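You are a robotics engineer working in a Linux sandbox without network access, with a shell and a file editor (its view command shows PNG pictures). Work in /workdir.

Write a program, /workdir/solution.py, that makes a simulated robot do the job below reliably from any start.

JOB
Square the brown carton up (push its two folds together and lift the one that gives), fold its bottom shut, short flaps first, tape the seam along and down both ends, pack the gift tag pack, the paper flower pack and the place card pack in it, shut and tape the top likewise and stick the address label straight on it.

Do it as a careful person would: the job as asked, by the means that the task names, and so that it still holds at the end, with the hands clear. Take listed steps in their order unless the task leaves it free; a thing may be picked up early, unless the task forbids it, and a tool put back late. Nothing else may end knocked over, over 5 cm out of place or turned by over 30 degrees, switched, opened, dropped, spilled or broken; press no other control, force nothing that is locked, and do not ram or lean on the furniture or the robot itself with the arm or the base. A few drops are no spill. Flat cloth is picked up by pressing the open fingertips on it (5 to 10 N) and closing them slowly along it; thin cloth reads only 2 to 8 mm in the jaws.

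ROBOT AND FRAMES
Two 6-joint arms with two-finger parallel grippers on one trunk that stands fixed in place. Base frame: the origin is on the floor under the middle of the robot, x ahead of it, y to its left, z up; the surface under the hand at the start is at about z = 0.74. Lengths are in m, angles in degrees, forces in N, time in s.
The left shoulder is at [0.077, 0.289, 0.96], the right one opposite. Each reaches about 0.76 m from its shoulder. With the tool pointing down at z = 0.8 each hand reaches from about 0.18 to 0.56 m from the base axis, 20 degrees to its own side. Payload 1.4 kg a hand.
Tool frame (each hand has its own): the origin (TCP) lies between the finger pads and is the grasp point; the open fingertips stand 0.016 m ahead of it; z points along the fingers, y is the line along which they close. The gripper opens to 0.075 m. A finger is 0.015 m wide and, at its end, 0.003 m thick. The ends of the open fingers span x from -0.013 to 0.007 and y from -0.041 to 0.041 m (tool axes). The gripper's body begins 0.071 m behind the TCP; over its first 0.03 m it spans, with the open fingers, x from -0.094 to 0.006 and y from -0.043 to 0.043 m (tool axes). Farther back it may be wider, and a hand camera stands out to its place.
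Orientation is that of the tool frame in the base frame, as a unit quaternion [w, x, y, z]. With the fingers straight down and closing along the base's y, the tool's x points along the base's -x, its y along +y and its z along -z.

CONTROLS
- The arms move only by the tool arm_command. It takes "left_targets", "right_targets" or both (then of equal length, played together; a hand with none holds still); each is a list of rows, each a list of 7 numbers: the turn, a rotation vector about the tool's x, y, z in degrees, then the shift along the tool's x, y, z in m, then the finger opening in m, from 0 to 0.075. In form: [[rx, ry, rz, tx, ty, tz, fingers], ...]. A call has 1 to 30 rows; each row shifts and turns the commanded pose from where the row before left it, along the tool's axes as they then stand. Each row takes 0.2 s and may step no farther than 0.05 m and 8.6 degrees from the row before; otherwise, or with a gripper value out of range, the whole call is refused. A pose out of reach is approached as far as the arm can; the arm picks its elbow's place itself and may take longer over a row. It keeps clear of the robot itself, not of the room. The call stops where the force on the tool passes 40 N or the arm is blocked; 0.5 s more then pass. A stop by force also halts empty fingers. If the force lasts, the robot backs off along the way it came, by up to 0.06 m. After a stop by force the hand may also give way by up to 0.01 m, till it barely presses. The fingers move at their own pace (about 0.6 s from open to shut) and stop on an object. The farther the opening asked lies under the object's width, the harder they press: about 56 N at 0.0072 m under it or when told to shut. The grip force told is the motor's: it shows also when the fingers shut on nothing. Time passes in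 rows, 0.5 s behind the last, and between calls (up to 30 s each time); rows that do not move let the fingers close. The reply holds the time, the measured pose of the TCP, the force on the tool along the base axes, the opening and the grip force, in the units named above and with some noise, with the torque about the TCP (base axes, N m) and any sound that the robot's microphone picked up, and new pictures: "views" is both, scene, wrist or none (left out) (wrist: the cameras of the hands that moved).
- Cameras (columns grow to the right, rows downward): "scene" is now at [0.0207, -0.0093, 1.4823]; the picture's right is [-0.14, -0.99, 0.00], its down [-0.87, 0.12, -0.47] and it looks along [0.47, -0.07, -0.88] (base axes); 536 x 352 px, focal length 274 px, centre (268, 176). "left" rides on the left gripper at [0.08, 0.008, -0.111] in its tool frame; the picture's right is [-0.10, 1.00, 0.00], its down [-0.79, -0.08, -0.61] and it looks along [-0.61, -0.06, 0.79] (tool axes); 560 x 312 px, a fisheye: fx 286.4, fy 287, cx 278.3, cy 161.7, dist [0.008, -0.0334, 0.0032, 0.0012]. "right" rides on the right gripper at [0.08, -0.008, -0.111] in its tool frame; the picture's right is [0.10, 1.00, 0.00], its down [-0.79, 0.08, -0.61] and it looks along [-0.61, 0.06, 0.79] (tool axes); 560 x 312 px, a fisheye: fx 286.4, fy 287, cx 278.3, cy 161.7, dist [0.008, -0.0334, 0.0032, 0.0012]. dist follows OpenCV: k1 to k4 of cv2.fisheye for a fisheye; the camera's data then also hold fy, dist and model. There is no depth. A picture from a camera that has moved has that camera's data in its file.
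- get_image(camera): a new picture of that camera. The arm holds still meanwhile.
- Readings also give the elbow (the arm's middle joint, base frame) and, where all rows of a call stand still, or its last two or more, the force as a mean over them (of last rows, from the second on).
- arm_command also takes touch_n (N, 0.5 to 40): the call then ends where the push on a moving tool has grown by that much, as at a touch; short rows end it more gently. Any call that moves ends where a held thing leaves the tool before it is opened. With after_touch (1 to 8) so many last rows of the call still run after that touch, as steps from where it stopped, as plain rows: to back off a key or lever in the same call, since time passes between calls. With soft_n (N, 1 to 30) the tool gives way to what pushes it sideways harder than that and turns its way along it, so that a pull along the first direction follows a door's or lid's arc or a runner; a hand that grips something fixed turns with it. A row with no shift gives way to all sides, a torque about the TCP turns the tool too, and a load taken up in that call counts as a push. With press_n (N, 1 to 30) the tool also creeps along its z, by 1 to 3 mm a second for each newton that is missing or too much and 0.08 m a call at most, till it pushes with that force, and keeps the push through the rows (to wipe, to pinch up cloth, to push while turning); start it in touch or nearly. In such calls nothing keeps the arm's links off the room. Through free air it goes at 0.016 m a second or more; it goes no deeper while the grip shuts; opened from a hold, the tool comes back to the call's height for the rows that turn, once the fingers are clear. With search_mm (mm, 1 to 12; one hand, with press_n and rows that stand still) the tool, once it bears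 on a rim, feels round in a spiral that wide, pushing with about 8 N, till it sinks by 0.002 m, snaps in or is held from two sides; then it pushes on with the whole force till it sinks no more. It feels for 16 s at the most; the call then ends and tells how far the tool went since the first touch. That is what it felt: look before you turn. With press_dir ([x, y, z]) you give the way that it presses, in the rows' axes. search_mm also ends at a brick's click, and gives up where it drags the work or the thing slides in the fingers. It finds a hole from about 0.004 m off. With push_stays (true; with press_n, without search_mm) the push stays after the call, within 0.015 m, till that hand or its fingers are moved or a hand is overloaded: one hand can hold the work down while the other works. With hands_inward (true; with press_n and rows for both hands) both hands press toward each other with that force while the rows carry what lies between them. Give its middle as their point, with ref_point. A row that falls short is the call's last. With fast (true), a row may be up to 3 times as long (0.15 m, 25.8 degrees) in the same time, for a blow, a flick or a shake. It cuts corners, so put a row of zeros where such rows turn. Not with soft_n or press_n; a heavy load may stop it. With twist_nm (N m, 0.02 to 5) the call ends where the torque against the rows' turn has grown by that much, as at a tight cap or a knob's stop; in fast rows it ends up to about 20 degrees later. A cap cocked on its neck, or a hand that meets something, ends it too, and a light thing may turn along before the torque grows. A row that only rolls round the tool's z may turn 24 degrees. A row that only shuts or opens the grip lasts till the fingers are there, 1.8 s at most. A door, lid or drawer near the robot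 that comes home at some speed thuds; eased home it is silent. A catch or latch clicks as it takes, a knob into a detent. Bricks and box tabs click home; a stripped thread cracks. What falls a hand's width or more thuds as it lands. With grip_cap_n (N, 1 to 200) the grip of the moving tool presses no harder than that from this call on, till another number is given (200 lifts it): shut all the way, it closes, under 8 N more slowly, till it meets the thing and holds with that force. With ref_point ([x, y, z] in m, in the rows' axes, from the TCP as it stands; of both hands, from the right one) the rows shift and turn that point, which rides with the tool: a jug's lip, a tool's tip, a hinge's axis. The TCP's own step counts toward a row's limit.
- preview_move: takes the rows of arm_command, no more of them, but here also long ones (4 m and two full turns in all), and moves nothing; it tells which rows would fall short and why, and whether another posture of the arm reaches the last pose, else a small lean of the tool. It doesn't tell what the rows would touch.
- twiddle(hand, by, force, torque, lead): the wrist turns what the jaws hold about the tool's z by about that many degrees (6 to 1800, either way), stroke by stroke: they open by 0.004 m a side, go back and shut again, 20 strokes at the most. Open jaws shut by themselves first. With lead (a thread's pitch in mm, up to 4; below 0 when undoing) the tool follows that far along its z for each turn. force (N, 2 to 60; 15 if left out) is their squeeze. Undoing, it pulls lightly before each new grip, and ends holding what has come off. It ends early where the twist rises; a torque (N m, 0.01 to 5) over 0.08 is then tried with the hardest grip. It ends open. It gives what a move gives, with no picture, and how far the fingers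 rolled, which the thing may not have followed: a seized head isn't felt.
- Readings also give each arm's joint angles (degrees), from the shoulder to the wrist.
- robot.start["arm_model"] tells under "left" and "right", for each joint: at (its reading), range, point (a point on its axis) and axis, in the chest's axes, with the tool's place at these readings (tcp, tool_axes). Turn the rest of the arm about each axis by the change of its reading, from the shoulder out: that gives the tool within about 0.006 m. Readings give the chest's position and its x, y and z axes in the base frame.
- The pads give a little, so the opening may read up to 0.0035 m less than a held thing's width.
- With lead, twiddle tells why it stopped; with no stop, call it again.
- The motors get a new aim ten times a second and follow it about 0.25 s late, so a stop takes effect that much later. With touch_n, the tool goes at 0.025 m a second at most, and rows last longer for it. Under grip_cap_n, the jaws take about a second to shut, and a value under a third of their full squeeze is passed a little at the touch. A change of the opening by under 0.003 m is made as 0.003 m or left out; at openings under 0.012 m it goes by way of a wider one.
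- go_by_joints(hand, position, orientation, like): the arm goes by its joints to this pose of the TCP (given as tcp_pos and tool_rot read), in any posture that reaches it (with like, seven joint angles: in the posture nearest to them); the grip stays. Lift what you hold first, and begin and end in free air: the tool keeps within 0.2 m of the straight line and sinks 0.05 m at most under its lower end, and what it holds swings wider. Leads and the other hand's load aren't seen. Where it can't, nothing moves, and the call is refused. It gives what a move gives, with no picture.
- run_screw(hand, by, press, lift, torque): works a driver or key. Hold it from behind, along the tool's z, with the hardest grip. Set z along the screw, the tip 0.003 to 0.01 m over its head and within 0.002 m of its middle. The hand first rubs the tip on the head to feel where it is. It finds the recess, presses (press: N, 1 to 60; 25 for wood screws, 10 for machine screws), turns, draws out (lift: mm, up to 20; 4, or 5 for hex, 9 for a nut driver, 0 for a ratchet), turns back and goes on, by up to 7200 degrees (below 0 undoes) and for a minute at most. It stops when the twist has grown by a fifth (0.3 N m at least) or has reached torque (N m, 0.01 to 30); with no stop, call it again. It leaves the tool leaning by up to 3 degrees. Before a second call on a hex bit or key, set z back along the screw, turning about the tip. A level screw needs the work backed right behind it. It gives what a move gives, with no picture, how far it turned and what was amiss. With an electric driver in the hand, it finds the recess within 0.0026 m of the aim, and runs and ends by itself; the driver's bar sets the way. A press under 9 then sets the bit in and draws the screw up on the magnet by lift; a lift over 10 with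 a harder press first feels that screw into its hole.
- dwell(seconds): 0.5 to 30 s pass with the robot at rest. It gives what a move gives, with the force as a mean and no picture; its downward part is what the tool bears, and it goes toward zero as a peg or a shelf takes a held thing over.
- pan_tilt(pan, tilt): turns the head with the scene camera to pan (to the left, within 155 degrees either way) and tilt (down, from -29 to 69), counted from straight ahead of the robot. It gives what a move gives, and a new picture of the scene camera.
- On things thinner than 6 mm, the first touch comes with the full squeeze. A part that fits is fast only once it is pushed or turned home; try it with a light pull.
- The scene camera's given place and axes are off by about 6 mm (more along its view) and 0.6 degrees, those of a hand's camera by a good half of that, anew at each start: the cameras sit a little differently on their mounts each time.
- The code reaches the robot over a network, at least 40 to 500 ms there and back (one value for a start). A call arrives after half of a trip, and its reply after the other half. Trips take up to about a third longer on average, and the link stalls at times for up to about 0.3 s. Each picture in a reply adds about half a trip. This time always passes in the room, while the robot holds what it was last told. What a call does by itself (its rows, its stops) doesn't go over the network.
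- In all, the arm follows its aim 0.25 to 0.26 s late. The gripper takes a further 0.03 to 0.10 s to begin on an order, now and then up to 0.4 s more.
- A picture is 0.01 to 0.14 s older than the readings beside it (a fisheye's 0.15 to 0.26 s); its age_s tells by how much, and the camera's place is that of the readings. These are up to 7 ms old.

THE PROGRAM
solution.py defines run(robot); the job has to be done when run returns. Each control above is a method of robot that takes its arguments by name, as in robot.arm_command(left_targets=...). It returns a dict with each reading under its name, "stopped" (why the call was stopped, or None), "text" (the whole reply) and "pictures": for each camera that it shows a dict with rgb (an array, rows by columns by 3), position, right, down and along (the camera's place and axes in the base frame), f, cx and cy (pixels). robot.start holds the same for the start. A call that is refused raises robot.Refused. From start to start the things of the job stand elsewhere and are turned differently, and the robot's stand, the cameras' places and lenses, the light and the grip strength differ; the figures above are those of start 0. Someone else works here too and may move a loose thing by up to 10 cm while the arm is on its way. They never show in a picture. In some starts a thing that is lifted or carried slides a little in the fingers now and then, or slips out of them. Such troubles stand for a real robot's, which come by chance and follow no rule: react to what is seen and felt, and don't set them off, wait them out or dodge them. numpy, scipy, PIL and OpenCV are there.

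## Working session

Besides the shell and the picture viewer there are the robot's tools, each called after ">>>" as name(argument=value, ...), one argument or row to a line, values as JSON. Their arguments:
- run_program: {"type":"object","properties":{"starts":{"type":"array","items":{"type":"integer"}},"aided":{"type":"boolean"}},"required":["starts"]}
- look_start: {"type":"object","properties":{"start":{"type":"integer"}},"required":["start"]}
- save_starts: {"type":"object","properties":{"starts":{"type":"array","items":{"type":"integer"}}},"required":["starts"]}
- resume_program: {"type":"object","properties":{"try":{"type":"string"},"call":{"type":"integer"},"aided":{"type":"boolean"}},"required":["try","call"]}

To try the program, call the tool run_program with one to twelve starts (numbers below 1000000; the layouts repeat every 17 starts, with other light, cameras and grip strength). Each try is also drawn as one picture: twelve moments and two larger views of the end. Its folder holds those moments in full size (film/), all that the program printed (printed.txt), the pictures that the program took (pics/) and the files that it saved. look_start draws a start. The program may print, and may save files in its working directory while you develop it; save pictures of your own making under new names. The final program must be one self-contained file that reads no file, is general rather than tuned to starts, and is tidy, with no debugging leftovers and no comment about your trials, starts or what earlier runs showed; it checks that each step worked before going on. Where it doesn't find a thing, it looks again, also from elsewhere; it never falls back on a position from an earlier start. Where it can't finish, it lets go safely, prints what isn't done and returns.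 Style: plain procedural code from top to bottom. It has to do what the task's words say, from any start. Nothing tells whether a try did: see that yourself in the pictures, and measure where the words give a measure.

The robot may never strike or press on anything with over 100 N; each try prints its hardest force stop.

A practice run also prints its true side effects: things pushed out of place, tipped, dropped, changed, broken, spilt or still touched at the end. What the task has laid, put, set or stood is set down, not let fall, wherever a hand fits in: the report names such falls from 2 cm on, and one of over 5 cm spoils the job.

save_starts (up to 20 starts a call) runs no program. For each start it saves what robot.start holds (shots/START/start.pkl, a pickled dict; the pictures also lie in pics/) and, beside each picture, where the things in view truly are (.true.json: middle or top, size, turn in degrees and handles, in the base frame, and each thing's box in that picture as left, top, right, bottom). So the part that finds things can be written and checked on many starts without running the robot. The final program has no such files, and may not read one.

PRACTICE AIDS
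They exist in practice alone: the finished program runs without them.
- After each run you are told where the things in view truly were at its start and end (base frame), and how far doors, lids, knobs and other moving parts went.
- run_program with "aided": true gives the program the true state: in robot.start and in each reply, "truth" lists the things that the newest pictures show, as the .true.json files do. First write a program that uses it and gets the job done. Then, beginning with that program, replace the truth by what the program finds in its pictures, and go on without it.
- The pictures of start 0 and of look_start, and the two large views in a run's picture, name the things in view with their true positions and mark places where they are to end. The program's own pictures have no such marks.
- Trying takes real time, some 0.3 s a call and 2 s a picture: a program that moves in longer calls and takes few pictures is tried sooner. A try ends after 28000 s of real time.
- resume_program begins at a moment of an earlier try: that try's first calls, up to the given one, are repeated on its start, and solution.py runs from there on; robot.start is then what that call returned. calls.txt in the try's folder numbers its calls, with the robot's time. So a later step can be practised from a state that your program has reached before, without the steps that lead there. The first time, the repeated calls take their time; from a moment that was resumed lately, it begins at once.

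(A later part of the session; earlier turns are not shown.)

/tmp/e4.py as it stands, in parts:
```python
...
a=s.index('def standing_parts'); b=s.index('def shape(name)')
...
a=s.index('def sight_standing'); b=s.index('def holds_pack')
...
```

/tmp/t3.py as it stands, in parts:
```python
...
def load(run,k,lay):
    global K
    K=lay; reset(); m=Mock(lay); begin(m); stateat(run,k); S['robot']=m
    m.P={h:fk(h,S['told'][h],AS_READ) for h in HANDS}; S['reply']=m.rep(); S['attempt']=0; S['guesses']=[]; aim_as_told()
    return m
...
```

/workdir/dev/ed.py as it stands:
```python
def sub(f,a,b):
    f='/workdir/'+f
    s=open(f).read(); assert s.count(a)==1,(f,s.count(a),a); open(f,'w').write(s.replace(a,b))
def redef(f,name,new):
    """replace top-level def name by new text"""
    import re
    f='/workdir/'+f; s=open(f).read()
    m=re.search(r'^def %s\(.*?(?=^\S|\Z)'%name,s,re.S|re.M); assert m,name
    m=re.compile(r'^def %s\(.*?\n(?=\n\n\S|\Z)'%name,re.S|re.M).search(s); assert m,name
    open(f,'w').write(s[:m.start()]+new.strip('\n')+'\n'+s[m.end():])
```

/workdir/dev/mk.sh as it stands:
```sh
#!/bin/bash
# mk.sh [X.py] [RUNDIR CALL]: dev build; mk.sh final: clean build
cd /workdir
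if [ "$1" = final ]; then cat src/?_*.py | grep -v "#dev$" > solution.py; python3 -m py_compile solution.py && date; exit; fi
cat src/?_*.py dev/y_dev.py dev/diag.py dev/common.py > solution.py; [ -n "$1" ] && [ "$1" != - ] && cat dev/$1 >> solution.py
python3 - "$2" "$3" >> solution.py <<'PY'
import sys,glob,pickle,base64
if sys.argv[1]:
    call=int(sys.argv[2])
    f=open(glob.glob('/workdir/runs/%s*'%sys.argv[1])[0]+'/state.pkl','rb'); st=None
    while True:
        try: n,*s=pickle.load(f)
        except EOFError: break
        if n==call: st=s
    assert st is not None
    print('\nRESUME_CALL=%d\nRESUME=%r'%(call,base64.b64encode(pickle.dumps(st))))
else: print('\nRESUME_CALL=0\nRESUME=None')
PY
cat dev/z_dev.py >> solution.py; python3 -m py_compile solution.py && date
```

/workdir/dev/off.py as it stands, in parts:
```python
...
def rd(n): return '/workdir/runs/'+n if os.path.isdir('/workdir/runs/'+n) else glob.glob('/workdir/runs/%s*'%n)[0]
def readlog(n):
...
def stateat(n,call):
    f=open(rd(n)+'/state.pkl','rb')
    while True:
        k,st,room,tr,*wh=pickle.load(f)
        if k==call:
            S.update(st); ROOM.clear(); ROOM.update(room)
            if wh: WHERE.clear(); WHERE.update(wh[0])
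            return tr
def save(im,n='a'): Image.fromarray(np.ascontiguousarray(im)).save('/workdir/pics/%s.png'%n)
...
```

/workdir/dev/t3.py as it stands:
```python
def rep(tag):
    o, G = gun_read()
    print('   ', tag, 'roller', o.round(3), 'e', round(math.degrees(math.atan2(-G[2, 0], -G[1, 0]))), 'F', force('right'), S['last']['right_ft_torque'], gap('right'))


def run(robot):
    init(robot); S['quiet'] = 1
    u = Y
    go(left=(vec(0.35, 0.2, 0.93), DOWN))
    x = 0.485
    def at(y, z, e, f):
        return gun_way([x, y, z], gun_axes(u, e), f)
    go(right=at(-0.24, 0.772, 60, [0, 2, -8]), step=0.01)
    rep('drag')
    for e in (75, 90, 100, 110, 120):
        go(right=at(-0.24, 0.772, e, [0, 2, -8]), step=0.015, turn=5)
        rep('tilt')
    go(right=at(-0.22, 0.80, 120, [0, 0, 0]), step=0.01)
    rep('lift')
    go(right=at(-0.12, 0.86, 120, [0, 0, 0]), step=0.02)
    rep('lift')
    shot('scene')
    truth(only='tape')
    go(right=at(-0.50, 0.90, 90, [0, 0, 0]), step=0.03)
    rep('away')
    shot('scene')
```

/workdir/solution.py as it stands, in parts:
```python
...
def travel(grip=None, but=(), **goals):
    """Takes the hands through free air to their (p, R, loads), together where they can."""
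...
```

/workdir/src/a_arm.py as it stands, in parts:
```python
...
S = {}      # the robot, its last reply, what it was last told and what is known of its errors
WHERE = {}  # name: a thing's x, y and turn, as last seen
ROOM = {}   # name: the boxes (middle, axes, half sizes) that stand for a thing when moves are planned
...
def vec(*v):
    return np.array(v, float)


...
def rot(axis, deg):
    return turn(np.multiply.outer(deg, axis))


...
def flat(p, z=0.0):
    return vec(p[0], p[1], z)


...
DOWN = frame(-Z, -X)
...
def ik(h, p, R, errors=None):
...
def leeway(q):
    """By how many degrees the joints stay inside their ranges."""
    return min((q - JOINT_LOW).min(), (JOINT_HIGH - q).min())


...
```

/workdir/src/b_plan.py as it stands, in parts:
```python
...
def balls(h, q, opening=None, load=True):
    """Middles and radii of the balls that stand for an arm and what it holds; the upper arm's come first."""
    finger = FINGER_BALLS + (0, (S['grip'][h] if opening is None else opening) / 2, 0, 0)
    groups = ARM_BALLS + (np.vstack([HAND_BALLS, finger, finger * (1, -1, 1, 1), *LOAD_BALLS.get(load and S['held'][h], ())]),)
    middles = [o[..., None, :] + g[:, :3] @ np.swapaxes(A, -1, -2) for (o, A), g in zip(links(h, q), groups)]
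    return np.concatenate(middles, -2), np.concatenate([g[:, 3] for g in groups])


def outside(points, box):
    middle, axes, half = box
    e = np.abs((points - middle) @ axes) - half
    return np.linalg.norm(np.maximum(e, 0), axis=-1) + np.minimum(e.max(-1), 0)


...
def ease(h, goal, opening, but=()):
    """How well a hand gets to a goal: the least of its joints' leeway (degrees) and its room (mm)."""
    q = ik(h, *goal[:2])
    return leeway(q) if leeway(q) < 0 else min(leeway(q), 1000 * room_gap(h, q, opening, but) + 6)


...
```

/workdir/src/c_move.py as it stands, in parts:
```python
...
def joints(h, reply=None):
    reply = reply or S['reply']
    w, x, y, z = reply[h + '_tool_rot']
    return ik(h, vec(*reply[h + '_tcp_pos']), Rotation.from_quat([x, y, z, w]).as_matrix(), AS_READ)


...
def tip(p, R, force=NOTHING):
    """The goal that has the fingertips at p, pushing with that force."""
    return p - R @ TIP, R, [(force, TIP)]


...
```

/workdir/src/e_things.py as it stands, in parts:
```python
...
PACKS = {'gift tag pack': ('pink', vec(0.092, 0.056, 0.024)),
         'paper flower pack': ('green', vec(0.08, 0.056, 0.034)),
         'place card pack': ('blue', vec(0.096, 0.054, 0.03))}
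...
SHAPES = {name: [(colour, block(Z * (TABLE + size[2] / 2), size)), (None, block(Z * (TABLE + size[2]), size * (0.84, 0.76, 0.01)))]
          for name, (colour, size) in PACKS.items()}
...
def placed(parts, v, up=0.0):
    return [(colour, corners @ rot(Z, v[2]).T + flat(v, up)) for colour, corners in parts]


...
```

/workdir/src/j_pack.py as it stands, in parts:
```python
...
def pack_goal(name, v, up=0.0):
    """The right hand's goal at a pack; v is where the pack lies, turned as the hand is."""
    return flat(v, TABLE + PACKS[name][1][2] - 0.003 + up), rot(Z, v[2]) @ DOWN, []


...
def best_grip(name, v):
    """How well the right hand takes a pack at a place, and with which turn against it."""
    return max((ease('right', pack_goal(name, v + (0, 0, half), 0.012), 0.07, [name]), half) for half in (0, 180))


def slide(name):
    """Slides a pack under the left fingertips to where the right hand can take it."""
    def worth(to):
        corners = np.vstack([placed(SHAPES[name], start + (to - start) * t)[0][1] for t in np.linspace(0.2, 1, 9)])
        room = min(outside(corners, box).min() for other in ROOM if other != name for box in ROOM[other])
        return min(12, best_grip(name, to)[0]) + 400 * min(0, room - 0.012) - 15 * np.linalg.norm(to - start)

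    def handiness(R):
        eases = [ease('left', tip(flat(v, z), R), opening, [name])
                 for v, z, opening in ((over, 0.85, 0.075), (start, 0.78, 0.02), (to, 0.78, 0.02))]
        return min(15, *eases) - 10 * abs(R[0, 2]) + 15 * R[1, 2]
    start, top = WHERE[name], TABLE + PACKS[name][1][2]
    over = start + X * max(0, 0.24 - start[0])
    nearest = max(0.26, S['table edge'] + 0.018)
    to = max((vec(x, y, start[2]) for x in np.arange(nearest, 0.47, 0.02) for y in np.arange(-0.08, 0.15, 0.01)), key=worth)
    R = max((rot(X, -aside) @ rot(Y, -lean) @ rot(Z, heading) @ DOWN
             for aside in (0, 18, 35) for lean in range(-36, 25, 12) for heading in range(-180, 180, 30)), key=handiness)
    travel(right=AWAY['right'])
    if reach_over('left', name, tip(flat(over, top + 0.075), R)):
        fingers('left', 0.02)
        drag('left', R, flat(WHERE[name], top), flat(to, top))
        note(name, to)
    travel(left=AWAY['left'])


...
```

View /workdir/pics/ends107.png

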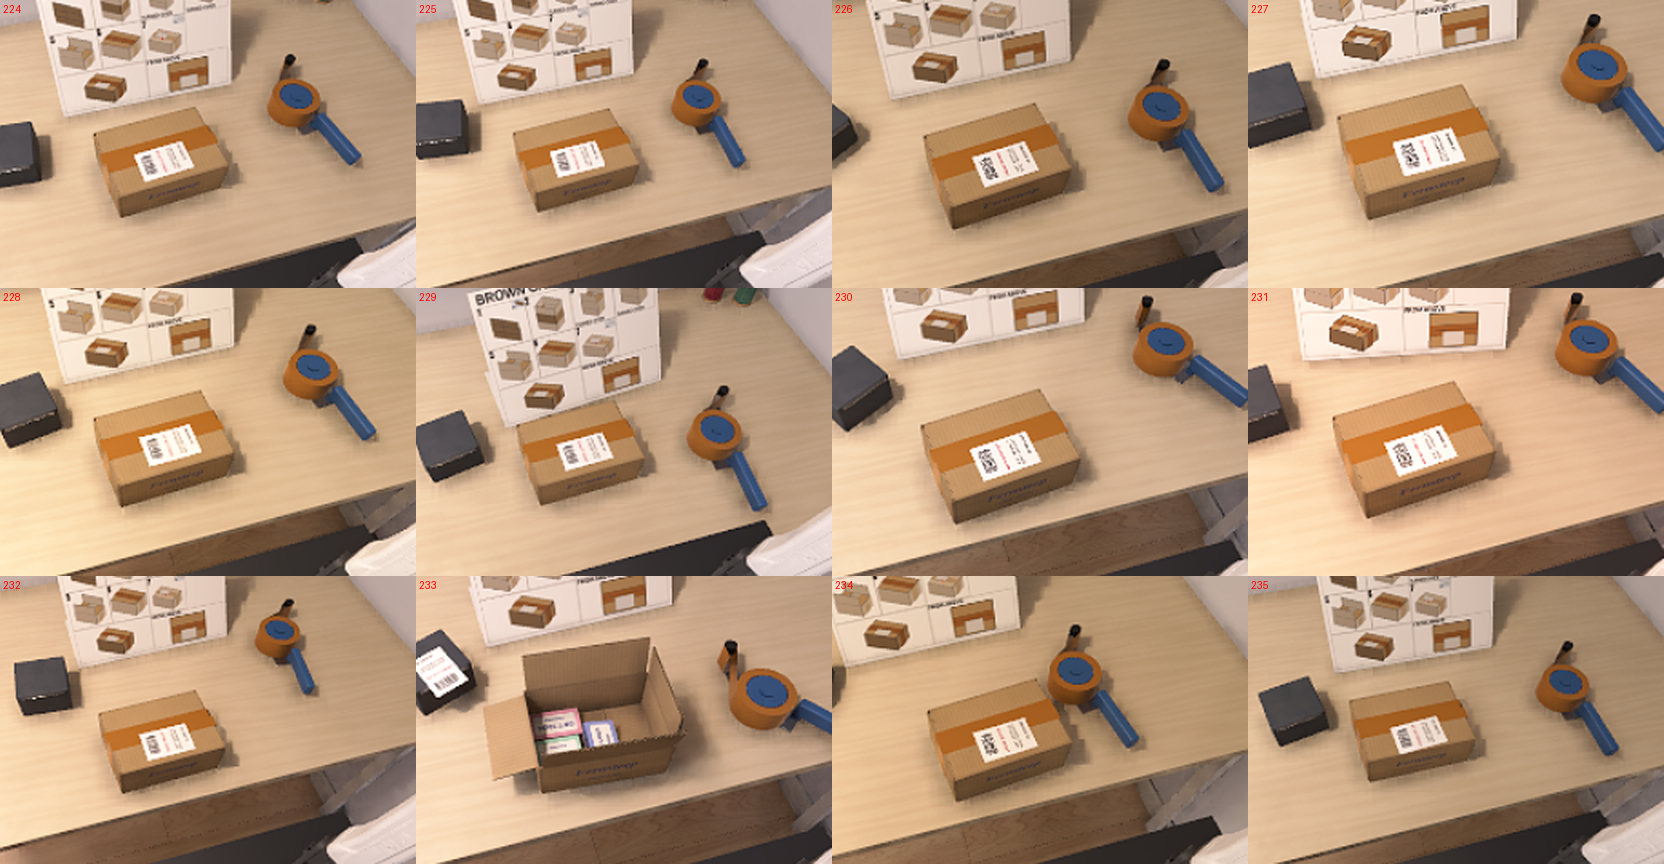

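```bash
cd /workdir && ls runs/107_start233/pics/*.png | xargs -n1 basename | tr '\n' ' ' | sed 's/.png//g' | tail -c 1300; python3 - <<'EOF'
from PIL import Image, ImageDraw
import glob,os,json
fs=[f for f in sorted(glob.glob('runs/107_start233/pics/*.png')) if 340<=int(os.path.basename(f)[:3])<=425]
print([os.path.basename(f) for f in fs])
sc=[f for f in fs if 'scene' in f][:12]
M=Image.new('RGB',(420*4,320*3))
for k,f in enumerate(sc):
    im=Image.open(f).convert('RGB').crop((170,20,450,233)).resize((420,320),Image.LANCZOS); ImageDraw.Draw(im).text((3,3),os.path.basename(f),fill=(255,0,0)); M.paste(im,(k%4*420,k//4*320))
M.save('pics/a.png')
EOF
```

```text
_scene 121_left 122_right 124_scene 131_scene 132_left 133_right 135_scene 142_scene 143_left 144_right 146_scene 150_right 182_scene 183_left 184_right 186_scene 191_scene 192_left 193_right 195_scene 200_scene 201_left 202_right 204_scene 208_right 237_scene 238_left 239_right 241_scene 246_scene 247_left 248_right 250_scene 256_scene 257_left 258_right 261_scene 269_scene 270_left 271_right 273_scene 275_scene 276_left 277_right 282_scene 283_left 284_right 286_scene 291_scene 292_left 293_right 297_right 310_left 321_right 334_left 345_right 362_scene 363_left 364_right 368_left 378_right 390_scene 391_left 392_right 396_left 406_right 417_scene 418_left 419_right 421_scene 424_scene 425_left 426_right 428_scene 429_left 430_right 432_scene 434_scene 435_left 436_right 438_scene 440_scene 441_left 442_right 444_scene 449_scene 450_left 451_right 453_scene 458_scene 459_left 460_right 463_scene 467_scene 468_left 469_right 471_scene 477_scene 478_left 479_right 481_scene 482_left 483_right 489_scene 490_left 491_right 493_scene 498_scene 499_left 500_right 502_scene 514_scene 515_left 516_right 518_scene 519_left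 520_right 522_scene 527_scene 528_left 529_right 531_scene 543_scene 544_left 545_right 547_scene 548_left 549_right 551_scene 556_scene 557_left 558_right 560_scene ['345_right.png', '362_scene.png', '363_left.png', '364_right.png', '368_left.png', '378_right.png', '390_scene.png', '391_left.png', '392_right.png', '396_left.png', '406_right.png', '417_scene.png', '418_left.png', '419_right.png', '421_scene.png', '424_scene.png', '425_left.png']
```

View /workdir/pics/a.png

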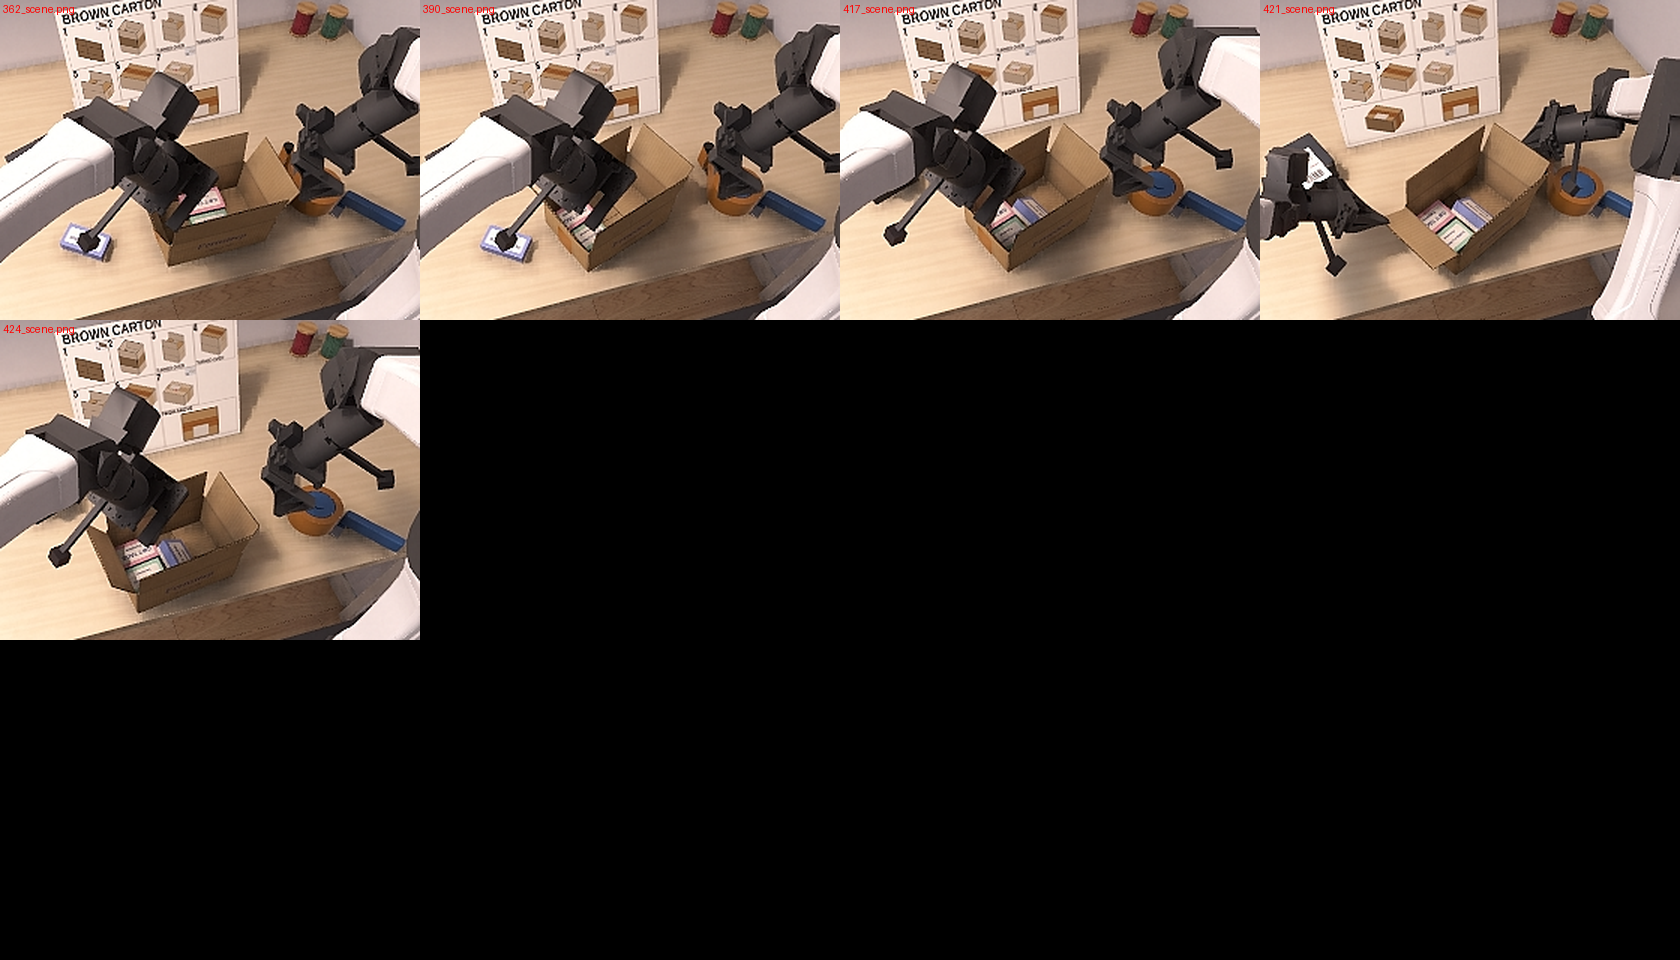

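```bash
cd /workdir && python3 - <<'EOF'
from PIL import Image, ImageDraw
import glob,os,json
d='runs/107_start233/'
fs=[d+'pics/'+n+'.png' for n in ('334_left','345_right','363_left','368_left','378_right','391_left','396_left','406_right')]+[sorted(glob.glob(d+'film/*'))[4]]
M=Image.new('RGB',(560*3,312*3))
for k,f in enumerate(fs):
    im=Image.open(f).convert('RGB')
    if 'film' in f: im=im.crop((140,60,420,216)).resize((560,312),Image.LANCZOS)
    ImageDraw.Draw(im).text((3,3),os.path.basename(f),fill=(255,0,0)); M.paste(im,(k%3*560,k//3*312))
M.save('pics/a.png')
for n in ('345_right','378_right','406_right'): print(n,{k:v for k,v in json.load(open(d+'pics/'+n+'.json')).items() if k in('position','right','along')})
EOF
sed -n '/^def reach_over/,/^$/p' src/*.py; sed -n '1,50p' src/b_plan.py
```

```text
345_right {'position': [0.3734, -0.0314, 0.949], 'right': [-0.7791, 0.6236, -0.0637], 'along': [0.5116, 0.5738, -0.6395]}
378_right {'position': [0.3873, -0.0293, 0.9435], 'right': [-0.8448, 0.5251, -0.1024], 'along': [0.4681, 0.633, -0.6166]}
406_right {'position': [0.3574, -0.0339, 0.9491], 'right': [-0.8539, 0.516, -0.0675], 'along': [0.4183, 0.6031, -0.6792]}
def reach_over(h, name, hover):
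    """Brings a hand over a thing and finds that with the hand's camera. Tells whether it is still about where it was.



# ---------------------------------------------------------------- keeping clear

ARM_BALLS = (np.array([(0, 0, z, 0.045) for z in np.linspace(0, 0.264, 6)]),
             np.array([(-0.06, 0, z, 0.036) for z in np.linspace(0, 0.245, 7)] + [(-0.02, 0, 0, 0.072), (-0.06, 0, 0.245, 0.048)]),
             np.array([(-0.04, 0, 0, 0.035), (-0.085, 0, 0, 0.035)]))
FINGER_BALLS = np.array([(-0.001, 0.002, 0.01, 0.007), (-0.008, 0.004, -0.005, 0.012), (-0.014, 0.005, -0.025, 0.018),
                         (-0.012, 0.008, -0.05, 0.018), (-0.045, 0.008, -0.045, 0.018), (-0.08, 0.008, -0.06, 0.016)])
HAND_BALLS = np.array([(x, y, -0.081, 0.019) for x in (-0.08, -0.045, -0.01) for y in (-0.028, 0, 0.028)]
                      + [(-0.045, 0, z, 0.03) for z in (-0.115, -0.14, -0.17)]
                      + [(0.03, 0, -0.122, 0.008), (0.055, 0, -0.122, 0.008), (0.088, 0, -0.121, 0.027)])
ROBOT_PLATE = (vec(-0.1, 0, 0.85), np.eye(3), vec(0.273, 0.42, 0.07))
ROBOT_MAST = (vec(-0.05, 0, 1.2), np.eye(3), vec(0.08, 0.08, 0.35))


def balls(h, q, opening=None, load=True):
    """Middles and radii of the balls that stand for an arm and what it holds; the upper arm's come first."""
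    finger = FINGER_BALLS + (0, (S['grip'][h] if opening is None else opening) / 2, 0, 0)
    groups = ARM_BALLS + (np.vstack([HAND_BALLS, finger, finger * (1, -1, 1, 1), *LOAD_BALLS.get(load and S['held'][h], ())]),)
    middles = [o[..., None, :] + g[:, :3] @ np.swapaxes(A, -1, -2) for (o, A), g in zip(links(h, q), groups)]
    return np.concatenate(middles, -2), np.concatenate([g[:, 3] for g in groups])


def outside(points, box):
    middle, axes, half = box
    e = np.abs((points - middle) @ axes) - half
    return np.linalg.norm(np.maximum(e, 0), axis=-1) + np.minimum(e.max(-1), 0)


def room_gap(h, q, opening=None, but=()):
    """How far the arm stays from itself, from the line above its shoulder, the table and all things but those named."""
    middles, radii = balls(h, q, opening)
    own = np.linalg.norm(middles[..., 17:, None, :] - middles[..., None, :4, :], axis=-1).min(-1) - radii[17:] - 0.05
    own = np.minimum(own, np.linalg.norm(middles[..., 17:, :2] - middles[..., :1, :2], axis=-1) - 0.08)
    middles, radii = middles[..., 3:, :], radii[3:]
    d = middles[..., 2] - TABLE
    for box in [b for name in ROOM if name not in but for b in ROOM[name]] + [ROBOT_PLATE, ROBOT_MAST]:
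        d = np.minimum(d, outside(middles, box))
    return np.minimum((d - radii).min(-1), own.min(-1))


def arm_gap(q):
    """How far the two arms stay from each other."""
    (a, ra), (b, rb) = (balls(h, q[h]) for h in HANDS)
    a, b = a[..., 6:, None, :], b[..., None, 6:, :]
    return (np.linalg.norm(a - b, axis=-1) - ra[6:, None] - rb[6:]).min((-1, -2))


def ease(h, goal, opening, but=()):
```

View /workdir/pics/a.png

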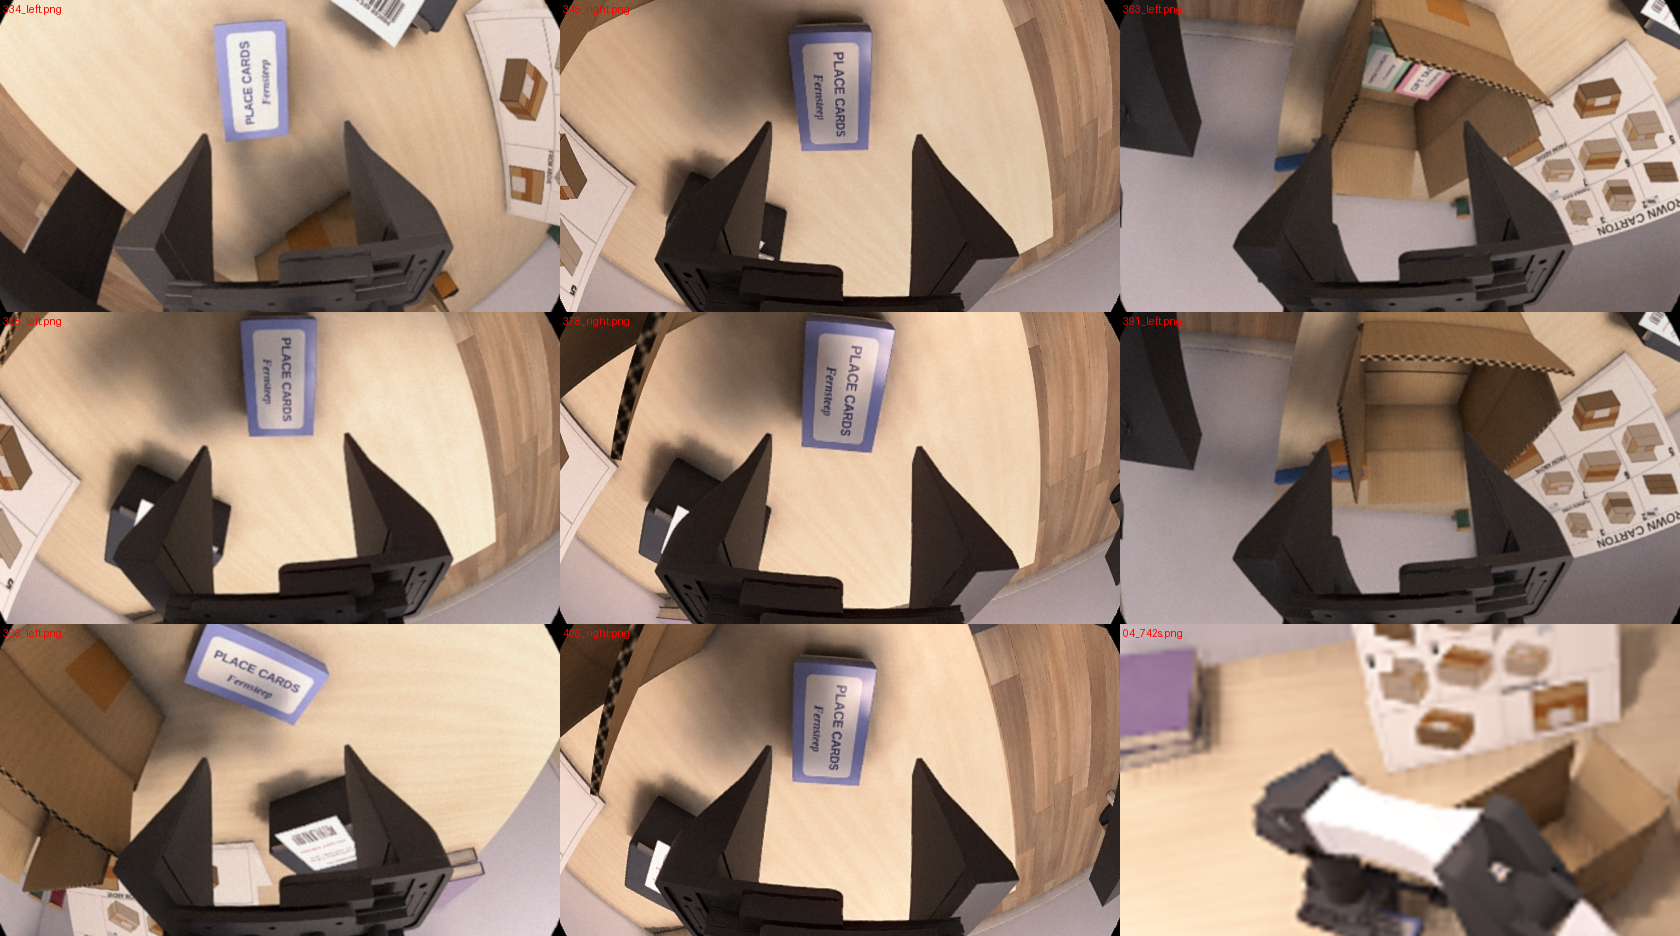

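```bash
cd /workdir && tail -c 1500 runs/102_start131/printed.txt; echo ----; grep -a "pack" runs/100_start114/printed.txt | cut -c1-260 | tail -8; cat > /tmp/t4.py <<'EOF'
exec(open('/workdir/dev/off.py').read())
def states(n):
    f=open(rd(n)+'/state.pkl','rb'); out=[]
    while True:
        try: out.append(pickle.load(f))
        except EOFError: return out
def detail(name,v):
    well,half=best_grip(name,v); out=[]
    for up in (0.08,0.035,0.012,0):
        q=ik('right',*pack_goal(name,v+(0,0,half),up)[:2]); m,r=balls('right',q,0.072)
        d=np.min([outside(m,b)-r for b in ROOM['carton']],0)
        out.append('%.0f/%.0fmm b%d'%(leeway(q),1000*d.min(),d.argmin()))
    return '%.1f half %d '%(well,half)+' | '.join(out)
for run in ('100_start114','102_start131'):
    last=None
    for s in states(run):
        if len(s)>4 and s[1].get('stance')=='upright' and 'carton' in s[4] and 'paper flower pack' not in s[4] and 'place card pack' in s[4] and 'place card pack' in s[2]:
            v=s[4]['place card pack']
            if last is None or np.abs(v-last).max()>1e-6:
                S.update(s[1]); ROOM.clear(); ROOM.update(s[2]); WHERE.clear(); WHERE.update(s[4]); last=v
                print(run,s[0],v.round(3),WHERE['carton'].round(3),round(S['table edge'],3),detail('place card pack',v))
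EOF
python3 /tmp/t4.py; sed -n '/^def reach_over/,/^def /p' src/f_survey.py
```

```text
h-0 [ 44 -25  -1]
#236 stan  [2 9] -0 sh-0 [ 42 -25   1]
has_moved True ('carton', 0.26, 0.35)
#264 spre set 0 seen [46. -4.] -87 (0.82, np.float64(0.49)) [45, -10, 19] 93.0 0 #277 pack 
set 0 seen [-26.  -3.] -89 (0.91, np.float64(0.77)) [-27, -10, 24] 90.0 0 #300 pack 
Trouble in packing the place card pack: stopped in row 5 (right hand): the force on the tool passed its limit at 40 N (the readings are from after the stop); the commanded pose is now the measured one
   at #319 t764 [('pack', 1898), ('take_pack', 1830), ('after_stop', 311)]
Trouble in packing the place card pack: stopped in row 2 (right hand): the force on the tool passed its limit at 40 N (the readings are from after the stop); the commanded pose is now the measured one
   at #325 t774 [('clear_hands', 2027), ('after_stop', 311)]
Trouble in packing the place card pack: stopped in row 4 (right hand): the force on the tool passed its limit at 40 N (the readings are from after the stop); the commanded pose is now the measured one
   at #331 t784 [('clear_hands', 2027), ('after_stop', 311)]
Trouble in packing the place card pack: the place card pack is not found
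   at #364 t868 [('pack', 1898), ('take_pack', 1824), ('reach_over', 2118), ('reach_over', 959)]
#368 taki thud Not done: packing the place card pack; looking the packed carton over; folding the top shut; taping one half of the top; turning the carton round for the top; taping the other half of the top; sticking the label on; putting the tape gun back.
----
set -1 seen [50. -6.] -91 (0.87, np.float64(0.52)) [41, -12, 18] 89.0 3 #328 pack 
set -0 seen [-15.  -2.] -92 (0.88, np.float64(0.77)) [-26, -6, 24] 89.0 0 #351 pack 
set -1 seen [-10.   2.] -1 (0.62, np.float64(0.7)) [-16, -10, 56] -1.0 0 #374 pack 
100_start114 348 [ 0.506  0.034 56.118] [  0.427  -0.252  -0.937  -0.518 -12.733 -12.283 -24.253 -24.591] 0.33 -40.6 half 0 -47/59mm b38 | -42/44mm b13 | -41/34mm b13 | -40/29mm b13
100_start114 355 [ 0.5    0.039 56.106] [  0.427  -0.252  -0.937  -0.518 -12.733 -12.283 -24.253 -24.591] 0.33 -40.1 half 0 -47/63mm b38 | -42/46mm b13 | -40/36mm b13 | -39/31mm b13
100_start114 360 [ 0.448  0.    56.118] [  0.427  -0.252  -0.937  -0.518 -12.733 -12.283 -24.253 -24.591] 0.33 12.3 half 0 9/49mm b31 | 16/14mm b31 | 19/6mm b31 | 20/6mm b31
100_start114 365 [ 0.453  0.016 55.802] [  0.427  -0.252  -0.937  -0.518 -12.733 -12.283 -24.253 -24.591] 0.33 7.8 half 0 -9/57mm b31 | 5/28mm b31 | 8/23mm b31 | 9/23mm b31
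102_start131 297 [ 0.502  0.037 48.621] [  0.424  -0.249   1.329   0.587  -9.147 -11.709 -24.572 -23.592] 0.326 -40.2 half 0 -47/53mm b38 | -42/41mm b13 | -40/32mm b13 | -39/26mm b13
102_start131 304 [ 0.497  0.039 55.55 ] [  0.424  -0.249   1.329   0.587  -9.147 -11.709 -24.572 -23.592] 0.326 -38.1 half 0 -45/60mm b38 | -40/43mm b13 | -38/34mm b13 | -37/29mm b13
102_start131 309 [ 0.444  0.01  48.621] [  0.424  -0.249   1.329   0.587  -9.147 -11.709 -24.572 -23.592] 0.326 16.4 half 0 5/57mm b31 | 14/27mm b31 | 16/22mm b31 | 17/22mm b31
102_start131 314 [ 0.455  0.022 55.025] [  0.424  -0.249   1.329   0.587  -9.147 -11.709 -24.572 -23.592] 0.326 3.3 half 0 -21/63mm b31 | -1/32mm b31 | 3/27mm b31 | 5/27mm b31
def reach_over(h, name, hover):
    """Brings a hand over a thing and finds that with the hand's camera. Tells whether it is still about where it was.

    A pack that has tipped onto its side is laid flat again."""
    before, pic, turns = WHERE[name], look_from(h, hover), np.arange(-36, 37, 12)
    v, sure = sight(model_of(name), pic, before, 0.11, turns)
    if name in PACKS:
        # From afar, a pack's length may have been taken for its width.
        crosswise, surer = sight(model_of(name), pic, before + (0, 0, 90), 0.11, turns)
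        if surer > sure + 0.3:
            v, sure = crosswise, surer
        standing, surer = sight_standing(name, pic)
        if surer > max(1.2, sure + 0.35):
            topple_pack(name, standing)
            return False
    if sure:
        note(name, v)
        return np.all(np.abs(v - before) < (0.025, 0.025, 20))
    find_again(name, [h])
    stayed = np.all(np.abs(WHERE[name] - before) < (0.008, 0.008, 8))
    if stayed:
        travel(**{h: hover})
    return stayed
```

```bash
cd /workdir && grep -n "^JOINT_LOW\|^JOINT_HIGH" src/*.py; cat > /tmp/t5.py <<'EOF'
exec(open('/workdir/dev/off.py').read())
import json
def states(n):
    f=open(rd(n)+'/state.pkl','rb'); out=[]
    while True:
        try: out.append(pickle.load(f))
        except EOFError: return out
for run,a,b in (('102_start131',314,322),('100_start114',365,371)):
    L=readlog(run); stateat(run,a)
    for k in range(a,b):
        e=L[k]; r=e['reply']
        print(k,{x:y for x,y in e.items() if x in('n','control','name')},np.round(r['right_tcp_pos'],3),joints('right',r).round(0),np.round(r['right_ft_force']),(r.get('stopped') or '')[:30])
# all takes in dev runs: elbow angle at the grip and leeway
import glob
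name='place card pack'
for d in sorted(glob.glob('/workdir/runs/10[02]_start*')):
    st=states(os.path.basename(d)); o=[]
    for s,t in zip(st,st[1:]):
        for name in PACKS:
            if len(s)>4 and name in s[2] and t[1]['held']['right']==name and s[1]['held']['right']!=name:
                S.update(s[1]); ROOM.clear(); ROOM.update(s[2]); WHERE.clear(); WHERE.update(s[4]); v=WHERE[name]
                well,half=best_grip(name,v); q=ik('right',*pack_goal(name,v+(0,0,half),0.012)[:2])
                o.append('%s w%.0f el%.0f'%(name[:2],well,q[2]))
    print(d[-3:],int(d[-3:])%17,o)
EOF
python3 /tmp/t5.py
```

```text
src/a_arm.py:84:JOINT_LOW = vec(-140, -80, 33, -86, 6, -116)
src/a_arm.py:85:JOINT_HIGH = vec(165, 110, 172, 85, 174, 116)
314 {'n': 315, 'name': 'arm_command'} [0.451 0.044 0.776] [ 43.  71.  38.  61.  92. -10.] [ 6.  5. -1.] 
315 {'n': 316, 'name': 'arm_command'} [0.452 0.044 0.777] [ 43.  71.  38.  60.  92. -11.] [5. 5. 2.] 
316 {'n': 317, 'name': 'arm_command'} [0.465 0.054 0.814] [ 43.  70.  32.  63.  92. -11.] [ 4.  4. -2.] stopped in row 5 (right hand):
317 {'n': 318, 'name': 'go_by_joints'} [0.466 0.054 0.814] [ 43.  70.  32.  63.  92. -11.] [ 1.  2. -0.] 
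318 {'n': 319, 'name': 'go_by_joints'} [0.466 0.054 0.814] [ 43.  70.  33.  63.  92. -11.] [ 1.  1. -0.] 
319 {'n': 320, 'name': 'arm_command'} [0.466 0.054 0.814] [ 43.  70.  32.  63.  92. -11.] [ 1.  2. -0.] 
320 {'n': 321, 'name': 'arm_command'} [0.466 0.054 0.814] [ 43.  70.  32.  63.  92. -11.] [1. 0. 0.] 
321 {'n': 322, 'name': 'arm_command'} [0.465 0.054 0.814] [ 43.  70.  33.  63.  92. -11.] [ 2.  2. -0.] 
365 {'n': 366, 'name': 'arm_command'} [0.448 0.037 0.772] [ 42.  69.  43.  59.  91. -12.] [-0. -1.  2.] 
366 {'n': 367, 'name': 'arm_command'} [0.448 0.036 0.77 ] [ 42.  70.  43.  58.  91. -12.] [-3. -3.  1.] 
367 {'n': 368, 'name': 'arm_command'} [0.449 0.036 0.824] [ 42.  67.  36.  67.  91. -12.] [-5. -4. -2.] 
368 {'n': 369, 'name': 'arm_command'} [ 0.408 -0.256  0.953] [  7.   5. 106.  46.  93.   9.] [ 4.  1. -1.] 
369 {'n': 370, 'name': 'arm_command'} [ 0.411 -0.255  0.82 ] [  7.  28. 107.  36.  91.   9.] [-3. -0.  1.] 
370 {'n': 371, 'name': 'arm_command'} [ 0.41  -0.255  0.808] [  7.  29. 108.  34.  91.   9.] [-1. -0. -0.] 
102 0 ['gi w22 el63', 'pa w7 el40', 'pl w8 el41']
103 1 ['gi w14 el47', 'pa w9 el42', 'pl w17 el50']
105 3 ['gi w22 el82', 'pa w16 el65', 'pl w19 el52']
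106 4 ['gi w13 el81', 'pa w12 el45', 'pl w14 el49']
108 6 ['gi w19 el68', 'pa w9 el42', 'pl w5 el38']
110 8 ['gi w21 el92', 'pa w29 el106', 'pl w27 el61', 'pl w26 el60']
111 9 ['gi w21 el70', 'pa w5 el38', 'pl w14 el47']
112 10 ['gi w16 el99', 'pa w32 el82', 'pl w21 el55']
114 12 ['gi w22 el92', 'pa w6 el39', 'pl w8 el41']
115 13 []
116 14 ['gi w2 el72', 'pa w10 el57', 'pl w6 el39']
117 15 ['gi w22 el76', 'pa w18 el67', 'pl w13 el46']
120 1 ['gi w16 el49', 'pa w13 el46', 'pl w14 el47']
122 3 ['gi w22 el81', 'pa w12 el45', 'pl w12 el45']
123 4 ['gi w11 el81', 'pa w16 el49', 'pl w10 el43']
125 6 ['gi w11 el101', 'pa w4 el37', 'pl w12 el45']
127 8 ['gi w17 el93', 'pa w21 el90', 'pl w26 el60']
128 9 ['gi w22 el70', 'pa w4 el37', 'pl w12 el45']
129 10 ['gi w15 el103', 'pa w17 el50', 'pl w12 el45']
131 12 ['gi w12 el77', 'pa w3 el36']
132 13 ['gi w8 el41', 'pa w8 el41', 'pl w17 el50']
134 15 ['gi w19 el82', 'pa w21 el62', 'pa w15 el75', 'pl w7 el40']
135 16 ['gi w20 el53', 'pa w15 el48', 'pl w16 el50']
149 13 ['gi w11 el45', 'pa w6 el51', 'pl w18 el51']
```

```bash
cd /workdir && cat > /tmp/t6.py <<'EOF'
exec(open('/workdir/dev/off.py').read())
import glob,sys
from multiprocessing import Pool
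def states(n):
    f=open(rd(n)+'/state.pkl','rb'); out=[]
    while True:
        try: out.append(pickle.load(f))
        except EOFError: return out
def elbow(name,v,half): return ik('right',*pack_goal(name,v+(0,0,half),0.012)[:2])[2]
def plan(name):
    start=WHERE[name]; over=start+X*max(0,0.24-start[0]); nearest=max(0.26,S['table edge']+0.018); C=[]
    for x in np.arange(nearest,0.47,0.02):
        for y in np.arange(-0.08,0.15,0.01):
            to=vec(x,y,start[2])
            corners=np.vstack([placed(SHAPES[name],start+(to-start)*t)[0][1] for t in np.linspace(0.2,1,9)])
            room=min(outside(corners,box).min() for other in ROOM if other!=name for box in ROOM[other])
            w,half=best_grip(name,to); C.append((min(12,w)+400*min(0,room-0.012)-15*np.linalg.norm(to-start),elbow(name,to,half),w,room,to))
    o=[]
    for k in (0,0.1):
        _,el,w,room,to=max(C,key=lambda c:c[0]+k*min(0,c[1]-56))
        def e(R): return min(ease('left',tip(flat(v,z),R),op,[name]) for v,z,op in ((over,0.85,0.075),(start,0.78,0.02),(to,0.78,0.02)))
        R=max((rot(X,-a)@rot(Y,-l)@rot(Z,h)@DOWN for a in (0,18,35) for l in range(-36,25,12) for h in range(-180,180,30)),key=lambda R:min(15,e(R))-10*abs(R[0,2])+15*R[1,2])
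        o.append('(%.3f %.2f) d%3.0f el%3.0f w%3.0f room%3.0f L%3.0f'%(to[0],to[1],1000*np.linalg.norm(to-start),el,w,1000*room,e(R)))
    return ' -> '.join(o)
def one(run):
    st=states(run); out=[]; todo=list(PACKS)
    for s in st:
        if todo and len(s)>4 and s[1].get('stance')=='upright' and 'carton' in s[4] and s[4]['carton'][6]<-12 and not s[1]['held']['right']:
            name=next((n for n in PACKS if n in s[4]),None)
            if name in todo and name in s[2]:
                todo.remove(name); S.update(s[1]); ROOM.clear(); ROOM.update(s[2]); WHERE.clear(); WHERE.update(s[4])
                w,half=best_grip(name,WHERE[name]); el=elbow(name,WHERE[name],half)
                if w<2 or el<40: out.append('L%2d %s w%4.0f el%3.0f: %s'%(int(run[-3:])%17,name[:2],w,el,plan(name)))
    return out
runs=['100_start102','100_start103','100_start105','100_start106','100_start108','100_start110','100_start111','100_start112','100_start114','100_start116','100_start117','102_start131','102_start132','102_start135']
with Pool(min(14,os.cpu_count())) as p:
    for o in p.map(one,runs): print('\n'.join(o))
EOF
nproc; OMP_NUM_THREADS=1 timeout 120 python3 /tmp/t6.py
```

```text
2
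L 0 pa w -24 el  9: (0.312 0.11) d 31 el 47 w 14 room 25 L 36 -> (0.312 0.09) d 49 el 58 w 25 room 27 L 36
L 0 pl w -44 el 12: (0.372 0.06) d110 el 49 w 16 room 29 L 24 -> (0.352 0.06) d124 el 57 w 24 room 33 L 26
L 1 gi w -21 el 72: (0.319 0.09) d 30 el 49 w 16 room 35 L 26 -> (0.299 0.09) d 44 el 56 w 22 room 38 L 26
L 1 pa w -63 el-30: (0.299 0.11) d177 el 46 w 13 room 46 L 31 -> (0.299 0.09) d197 el 58 w 22 room 45 L 31
L 1 pl w -62 el-12: (0.339 0.07) d154 el 46 w 13 room 41 L 18 -> (0.339 0.05) d169 el 57 w 22 room 40 L 18
L 3 pa w -28 el 42: (0.260 0.13) d 81 el 48 w 15 room 39 L 34 -> (0.260 0.12) d 90 el 55 w 20 room 39 L 34
L 3 pl w  -9 el 47: (0.360 0.08) d 56 el 49 w 16 room 45 L 26 -> (0.340 0.08) d 70 el 56 w 23 room 49 L 26
L 4 pa w -21 el 12: (0.319 0.10) d 96 el 50 w 17 room 53 L 25 -> (0.319 0.09) d106 el 56 w 23 room 52 L 25
L 4 pl w  -9 el 24: (0.379 0.06) d 89 el 51 w 15 room 47 L 19 -> (0.359 0.06) d108 el 58 w 15 room 50 L 19
L 6 pa w -36 el 63: (0.330 0.09) d 54 el 46 w 13 room 43 L 35 -> (0.330 0.07) d 71 el 58 w 24 room 43 L 35
L 6 pl w -52 el 38: (0.390 0.04) d 96 el 45 w 12 room 41 L 24 -> (0.390 0.02) d110 el 55 w 22 room 41 L 24
L 8 gi w  -5 el 93: (0.260 0.02) d 41 el 93 w 21 room 13 L 18 -> (0.260 0.02) d 41 el 93 w 21 room 13 L 18
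L 8 pa w  -7 el 26: (0.260 -0.03) d197 el105 w 32 room 12 L 22 -> (0.260 -0.03) d197 el105 w 32 room 12 L 22
L 9 pa w -58 el 44: (0.349 0.06) d 91 el 47 w 14 room 76 L 22 -> (0.349 0.04) d107 el 57 w 22 room 72 L 22
L 9 pl w -24 el  9: (0.369 0.05) d148 el 50 w 17 room 42 L 20 -> (0.349 0.05) d168 el 58 w 19 room 46 L 20
L10 gi w  -7 el108: (0.355 -0.03) d 27 el101 w 16 room 46 L 15 -> (0.355 -0.03) d 27 el101 w 16 room 46 L 15
L10 pl w -34 el 48: (0.395 0.03) d 75 el 47 w 14 room 68 L 25 -> (0.375 0.03) d 89 el 56 w 23 room 71 L 25
L12 pa w -20 el 13: (0.348 0.11) d 22 el 45 w 12 room 93 L 33 -> (0.348 0.09) d 38 el 57 w 24 room 87 L 33
L12 pl w -41 el -8: (0.448 0.01) d 62 el 47 w 14 room 47 L 20 -> (0.428 0.01) d 81 el 57 w 22 room 50 L 20
L14 pl w -27 el 38: (0.382 0.04) d 83 el 47 w 14 room 34 L 17 -> (0.382 0.02) d 98 el 57 w 22 room 33 L 17
L15 gi w -33 el 96: (0.280 0.04) d 97 el 80 w 22 room 13 L 18 -> (0.280 0.04) d 97 el 80 w 22 room 13 L 18
L15 pa w -40 el -7: (0.300 0.05) d232 el 78 w 18 room  0 L 14 -> (0.300 0.05) d232 el 78 w 18 room  0 L 14
L15 pl w -12 el 55: (0.320 0.10) d 51 el 46 w 13 room 26 L 29 -> (0.320 0.08) d 69 el 57 w 22 room 29 L 29
L12 pa w -15 el 69: (0.344 0.11) d 26 el 49 w 16 room 90 L 34 -> (0.344 0.09) d 43 el 60 w 27 room 80 L 34
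L12 pl w -40 el -7: (0.444 0.01) d 64 el 49 w 16 room 50 L 18 -> (0.424 0.01) d 83 el 59 w 26 room 53 L 18
L13 gi w -38 el 57: (0.375 0.05) d 62 el 42 w  9 room 63 L 19 -> (0.375 0.05) d 62 el 42 w  9 room 63 L 19
L13 pa w -72 el-39: (0.375 0.06) d196 el 42 w  9 room 38 L 34 -> (0.375 0.06) d196 el 42 w  9 room 38 L 34
L13 pl w-100 el-67: (0.375 0.06) d206 el 50 w 17 room 67 L 17 -> (0.375 0.04) d221 el 59 w 23 room 67 L 16
L16 pa w -57 el -2: (0.302 0.09) d147 el 48 w 15 room 54 L 21 -> (0.302 0.07) d167 el 59 w 22 room 53 L 21
L16 pl w -31 el  2: (0.342 0.07) d119 el 50 w 17 room 28 L 16 -> (0.322 0.07) d136 el 57 w 21 room 32 L 16
```

```bash
cd /workdir && cat > /tmp/e4.py <<'EOF'
exec(open('/workdir/dev/ed.py').read())
sub('src/j_pack.py','to where the right hand can take it."""','to where the right hand can take it without stretching."""')
sub('src/j_pack.py','''        return min(12, best_grip(name, to)[0]) + 400 * min(0, room - 0.012) - 15 * np.linalg.norm(to - start)
''','''        well, half = best_grip(name, to)
        elbow = ik('right', *pack_goal(name, to + (0, 0, half), 0.012)[:2])[2]
        return min(12, well) + 0.1 * min(0, elbow - 56) + 400 * min(0, room - 0.012) - 15 * np.linalg.norm(to - start)
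''')
EOF
python3 /tmp/e4.py; cat > /tmp/t7.py <<'EOF'
exec(open('/tmp/t3.py').read().split("st=states('100_start114')")[0])
def reach_over(h,name,hover): travel(**{h:hover}); return True
m=load('100_start114',351,12); slide('place card pack'); print(WHERE['place card pack'],best_grip('place card pack',WHERE['place card pack']))
EOF
timeout 60 python3 /tmp/t7.py && dev/mk.sh final && cp solution.py bak/final108.py && cp -r src bak/src108 && diff bak/final107.py solution.py; awk 'length>140' solution.py
```

```text
[ 0.4283  0.01   56.1184] (np.float64(21.96494407251767), 0)
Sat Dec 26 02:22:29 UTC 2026
1820c1820
<     """Slides a pack under the left fingertips to where the right hand can take it."""
---
>     """Slides a pack under the left fingertips to where the right hand can take it without stretching."""
1824c1824,1826
<         return min(12, best_grip(name, to)[0]) + 400 * min(0, room - 0.012) - 15 * np.linalg.norm(to - start)
---
>         well, half = best_grip(name, to)
>         elbow = ik('right', *pack_goal(name, to + (0, 0, half), 0.012)[:2])[2]
>         return min(12, well) + 0.1 * min(0, elbow - 56) + 400 * min(0, room - 0.012) - 15 * np.linalg.norm(to - start)
```

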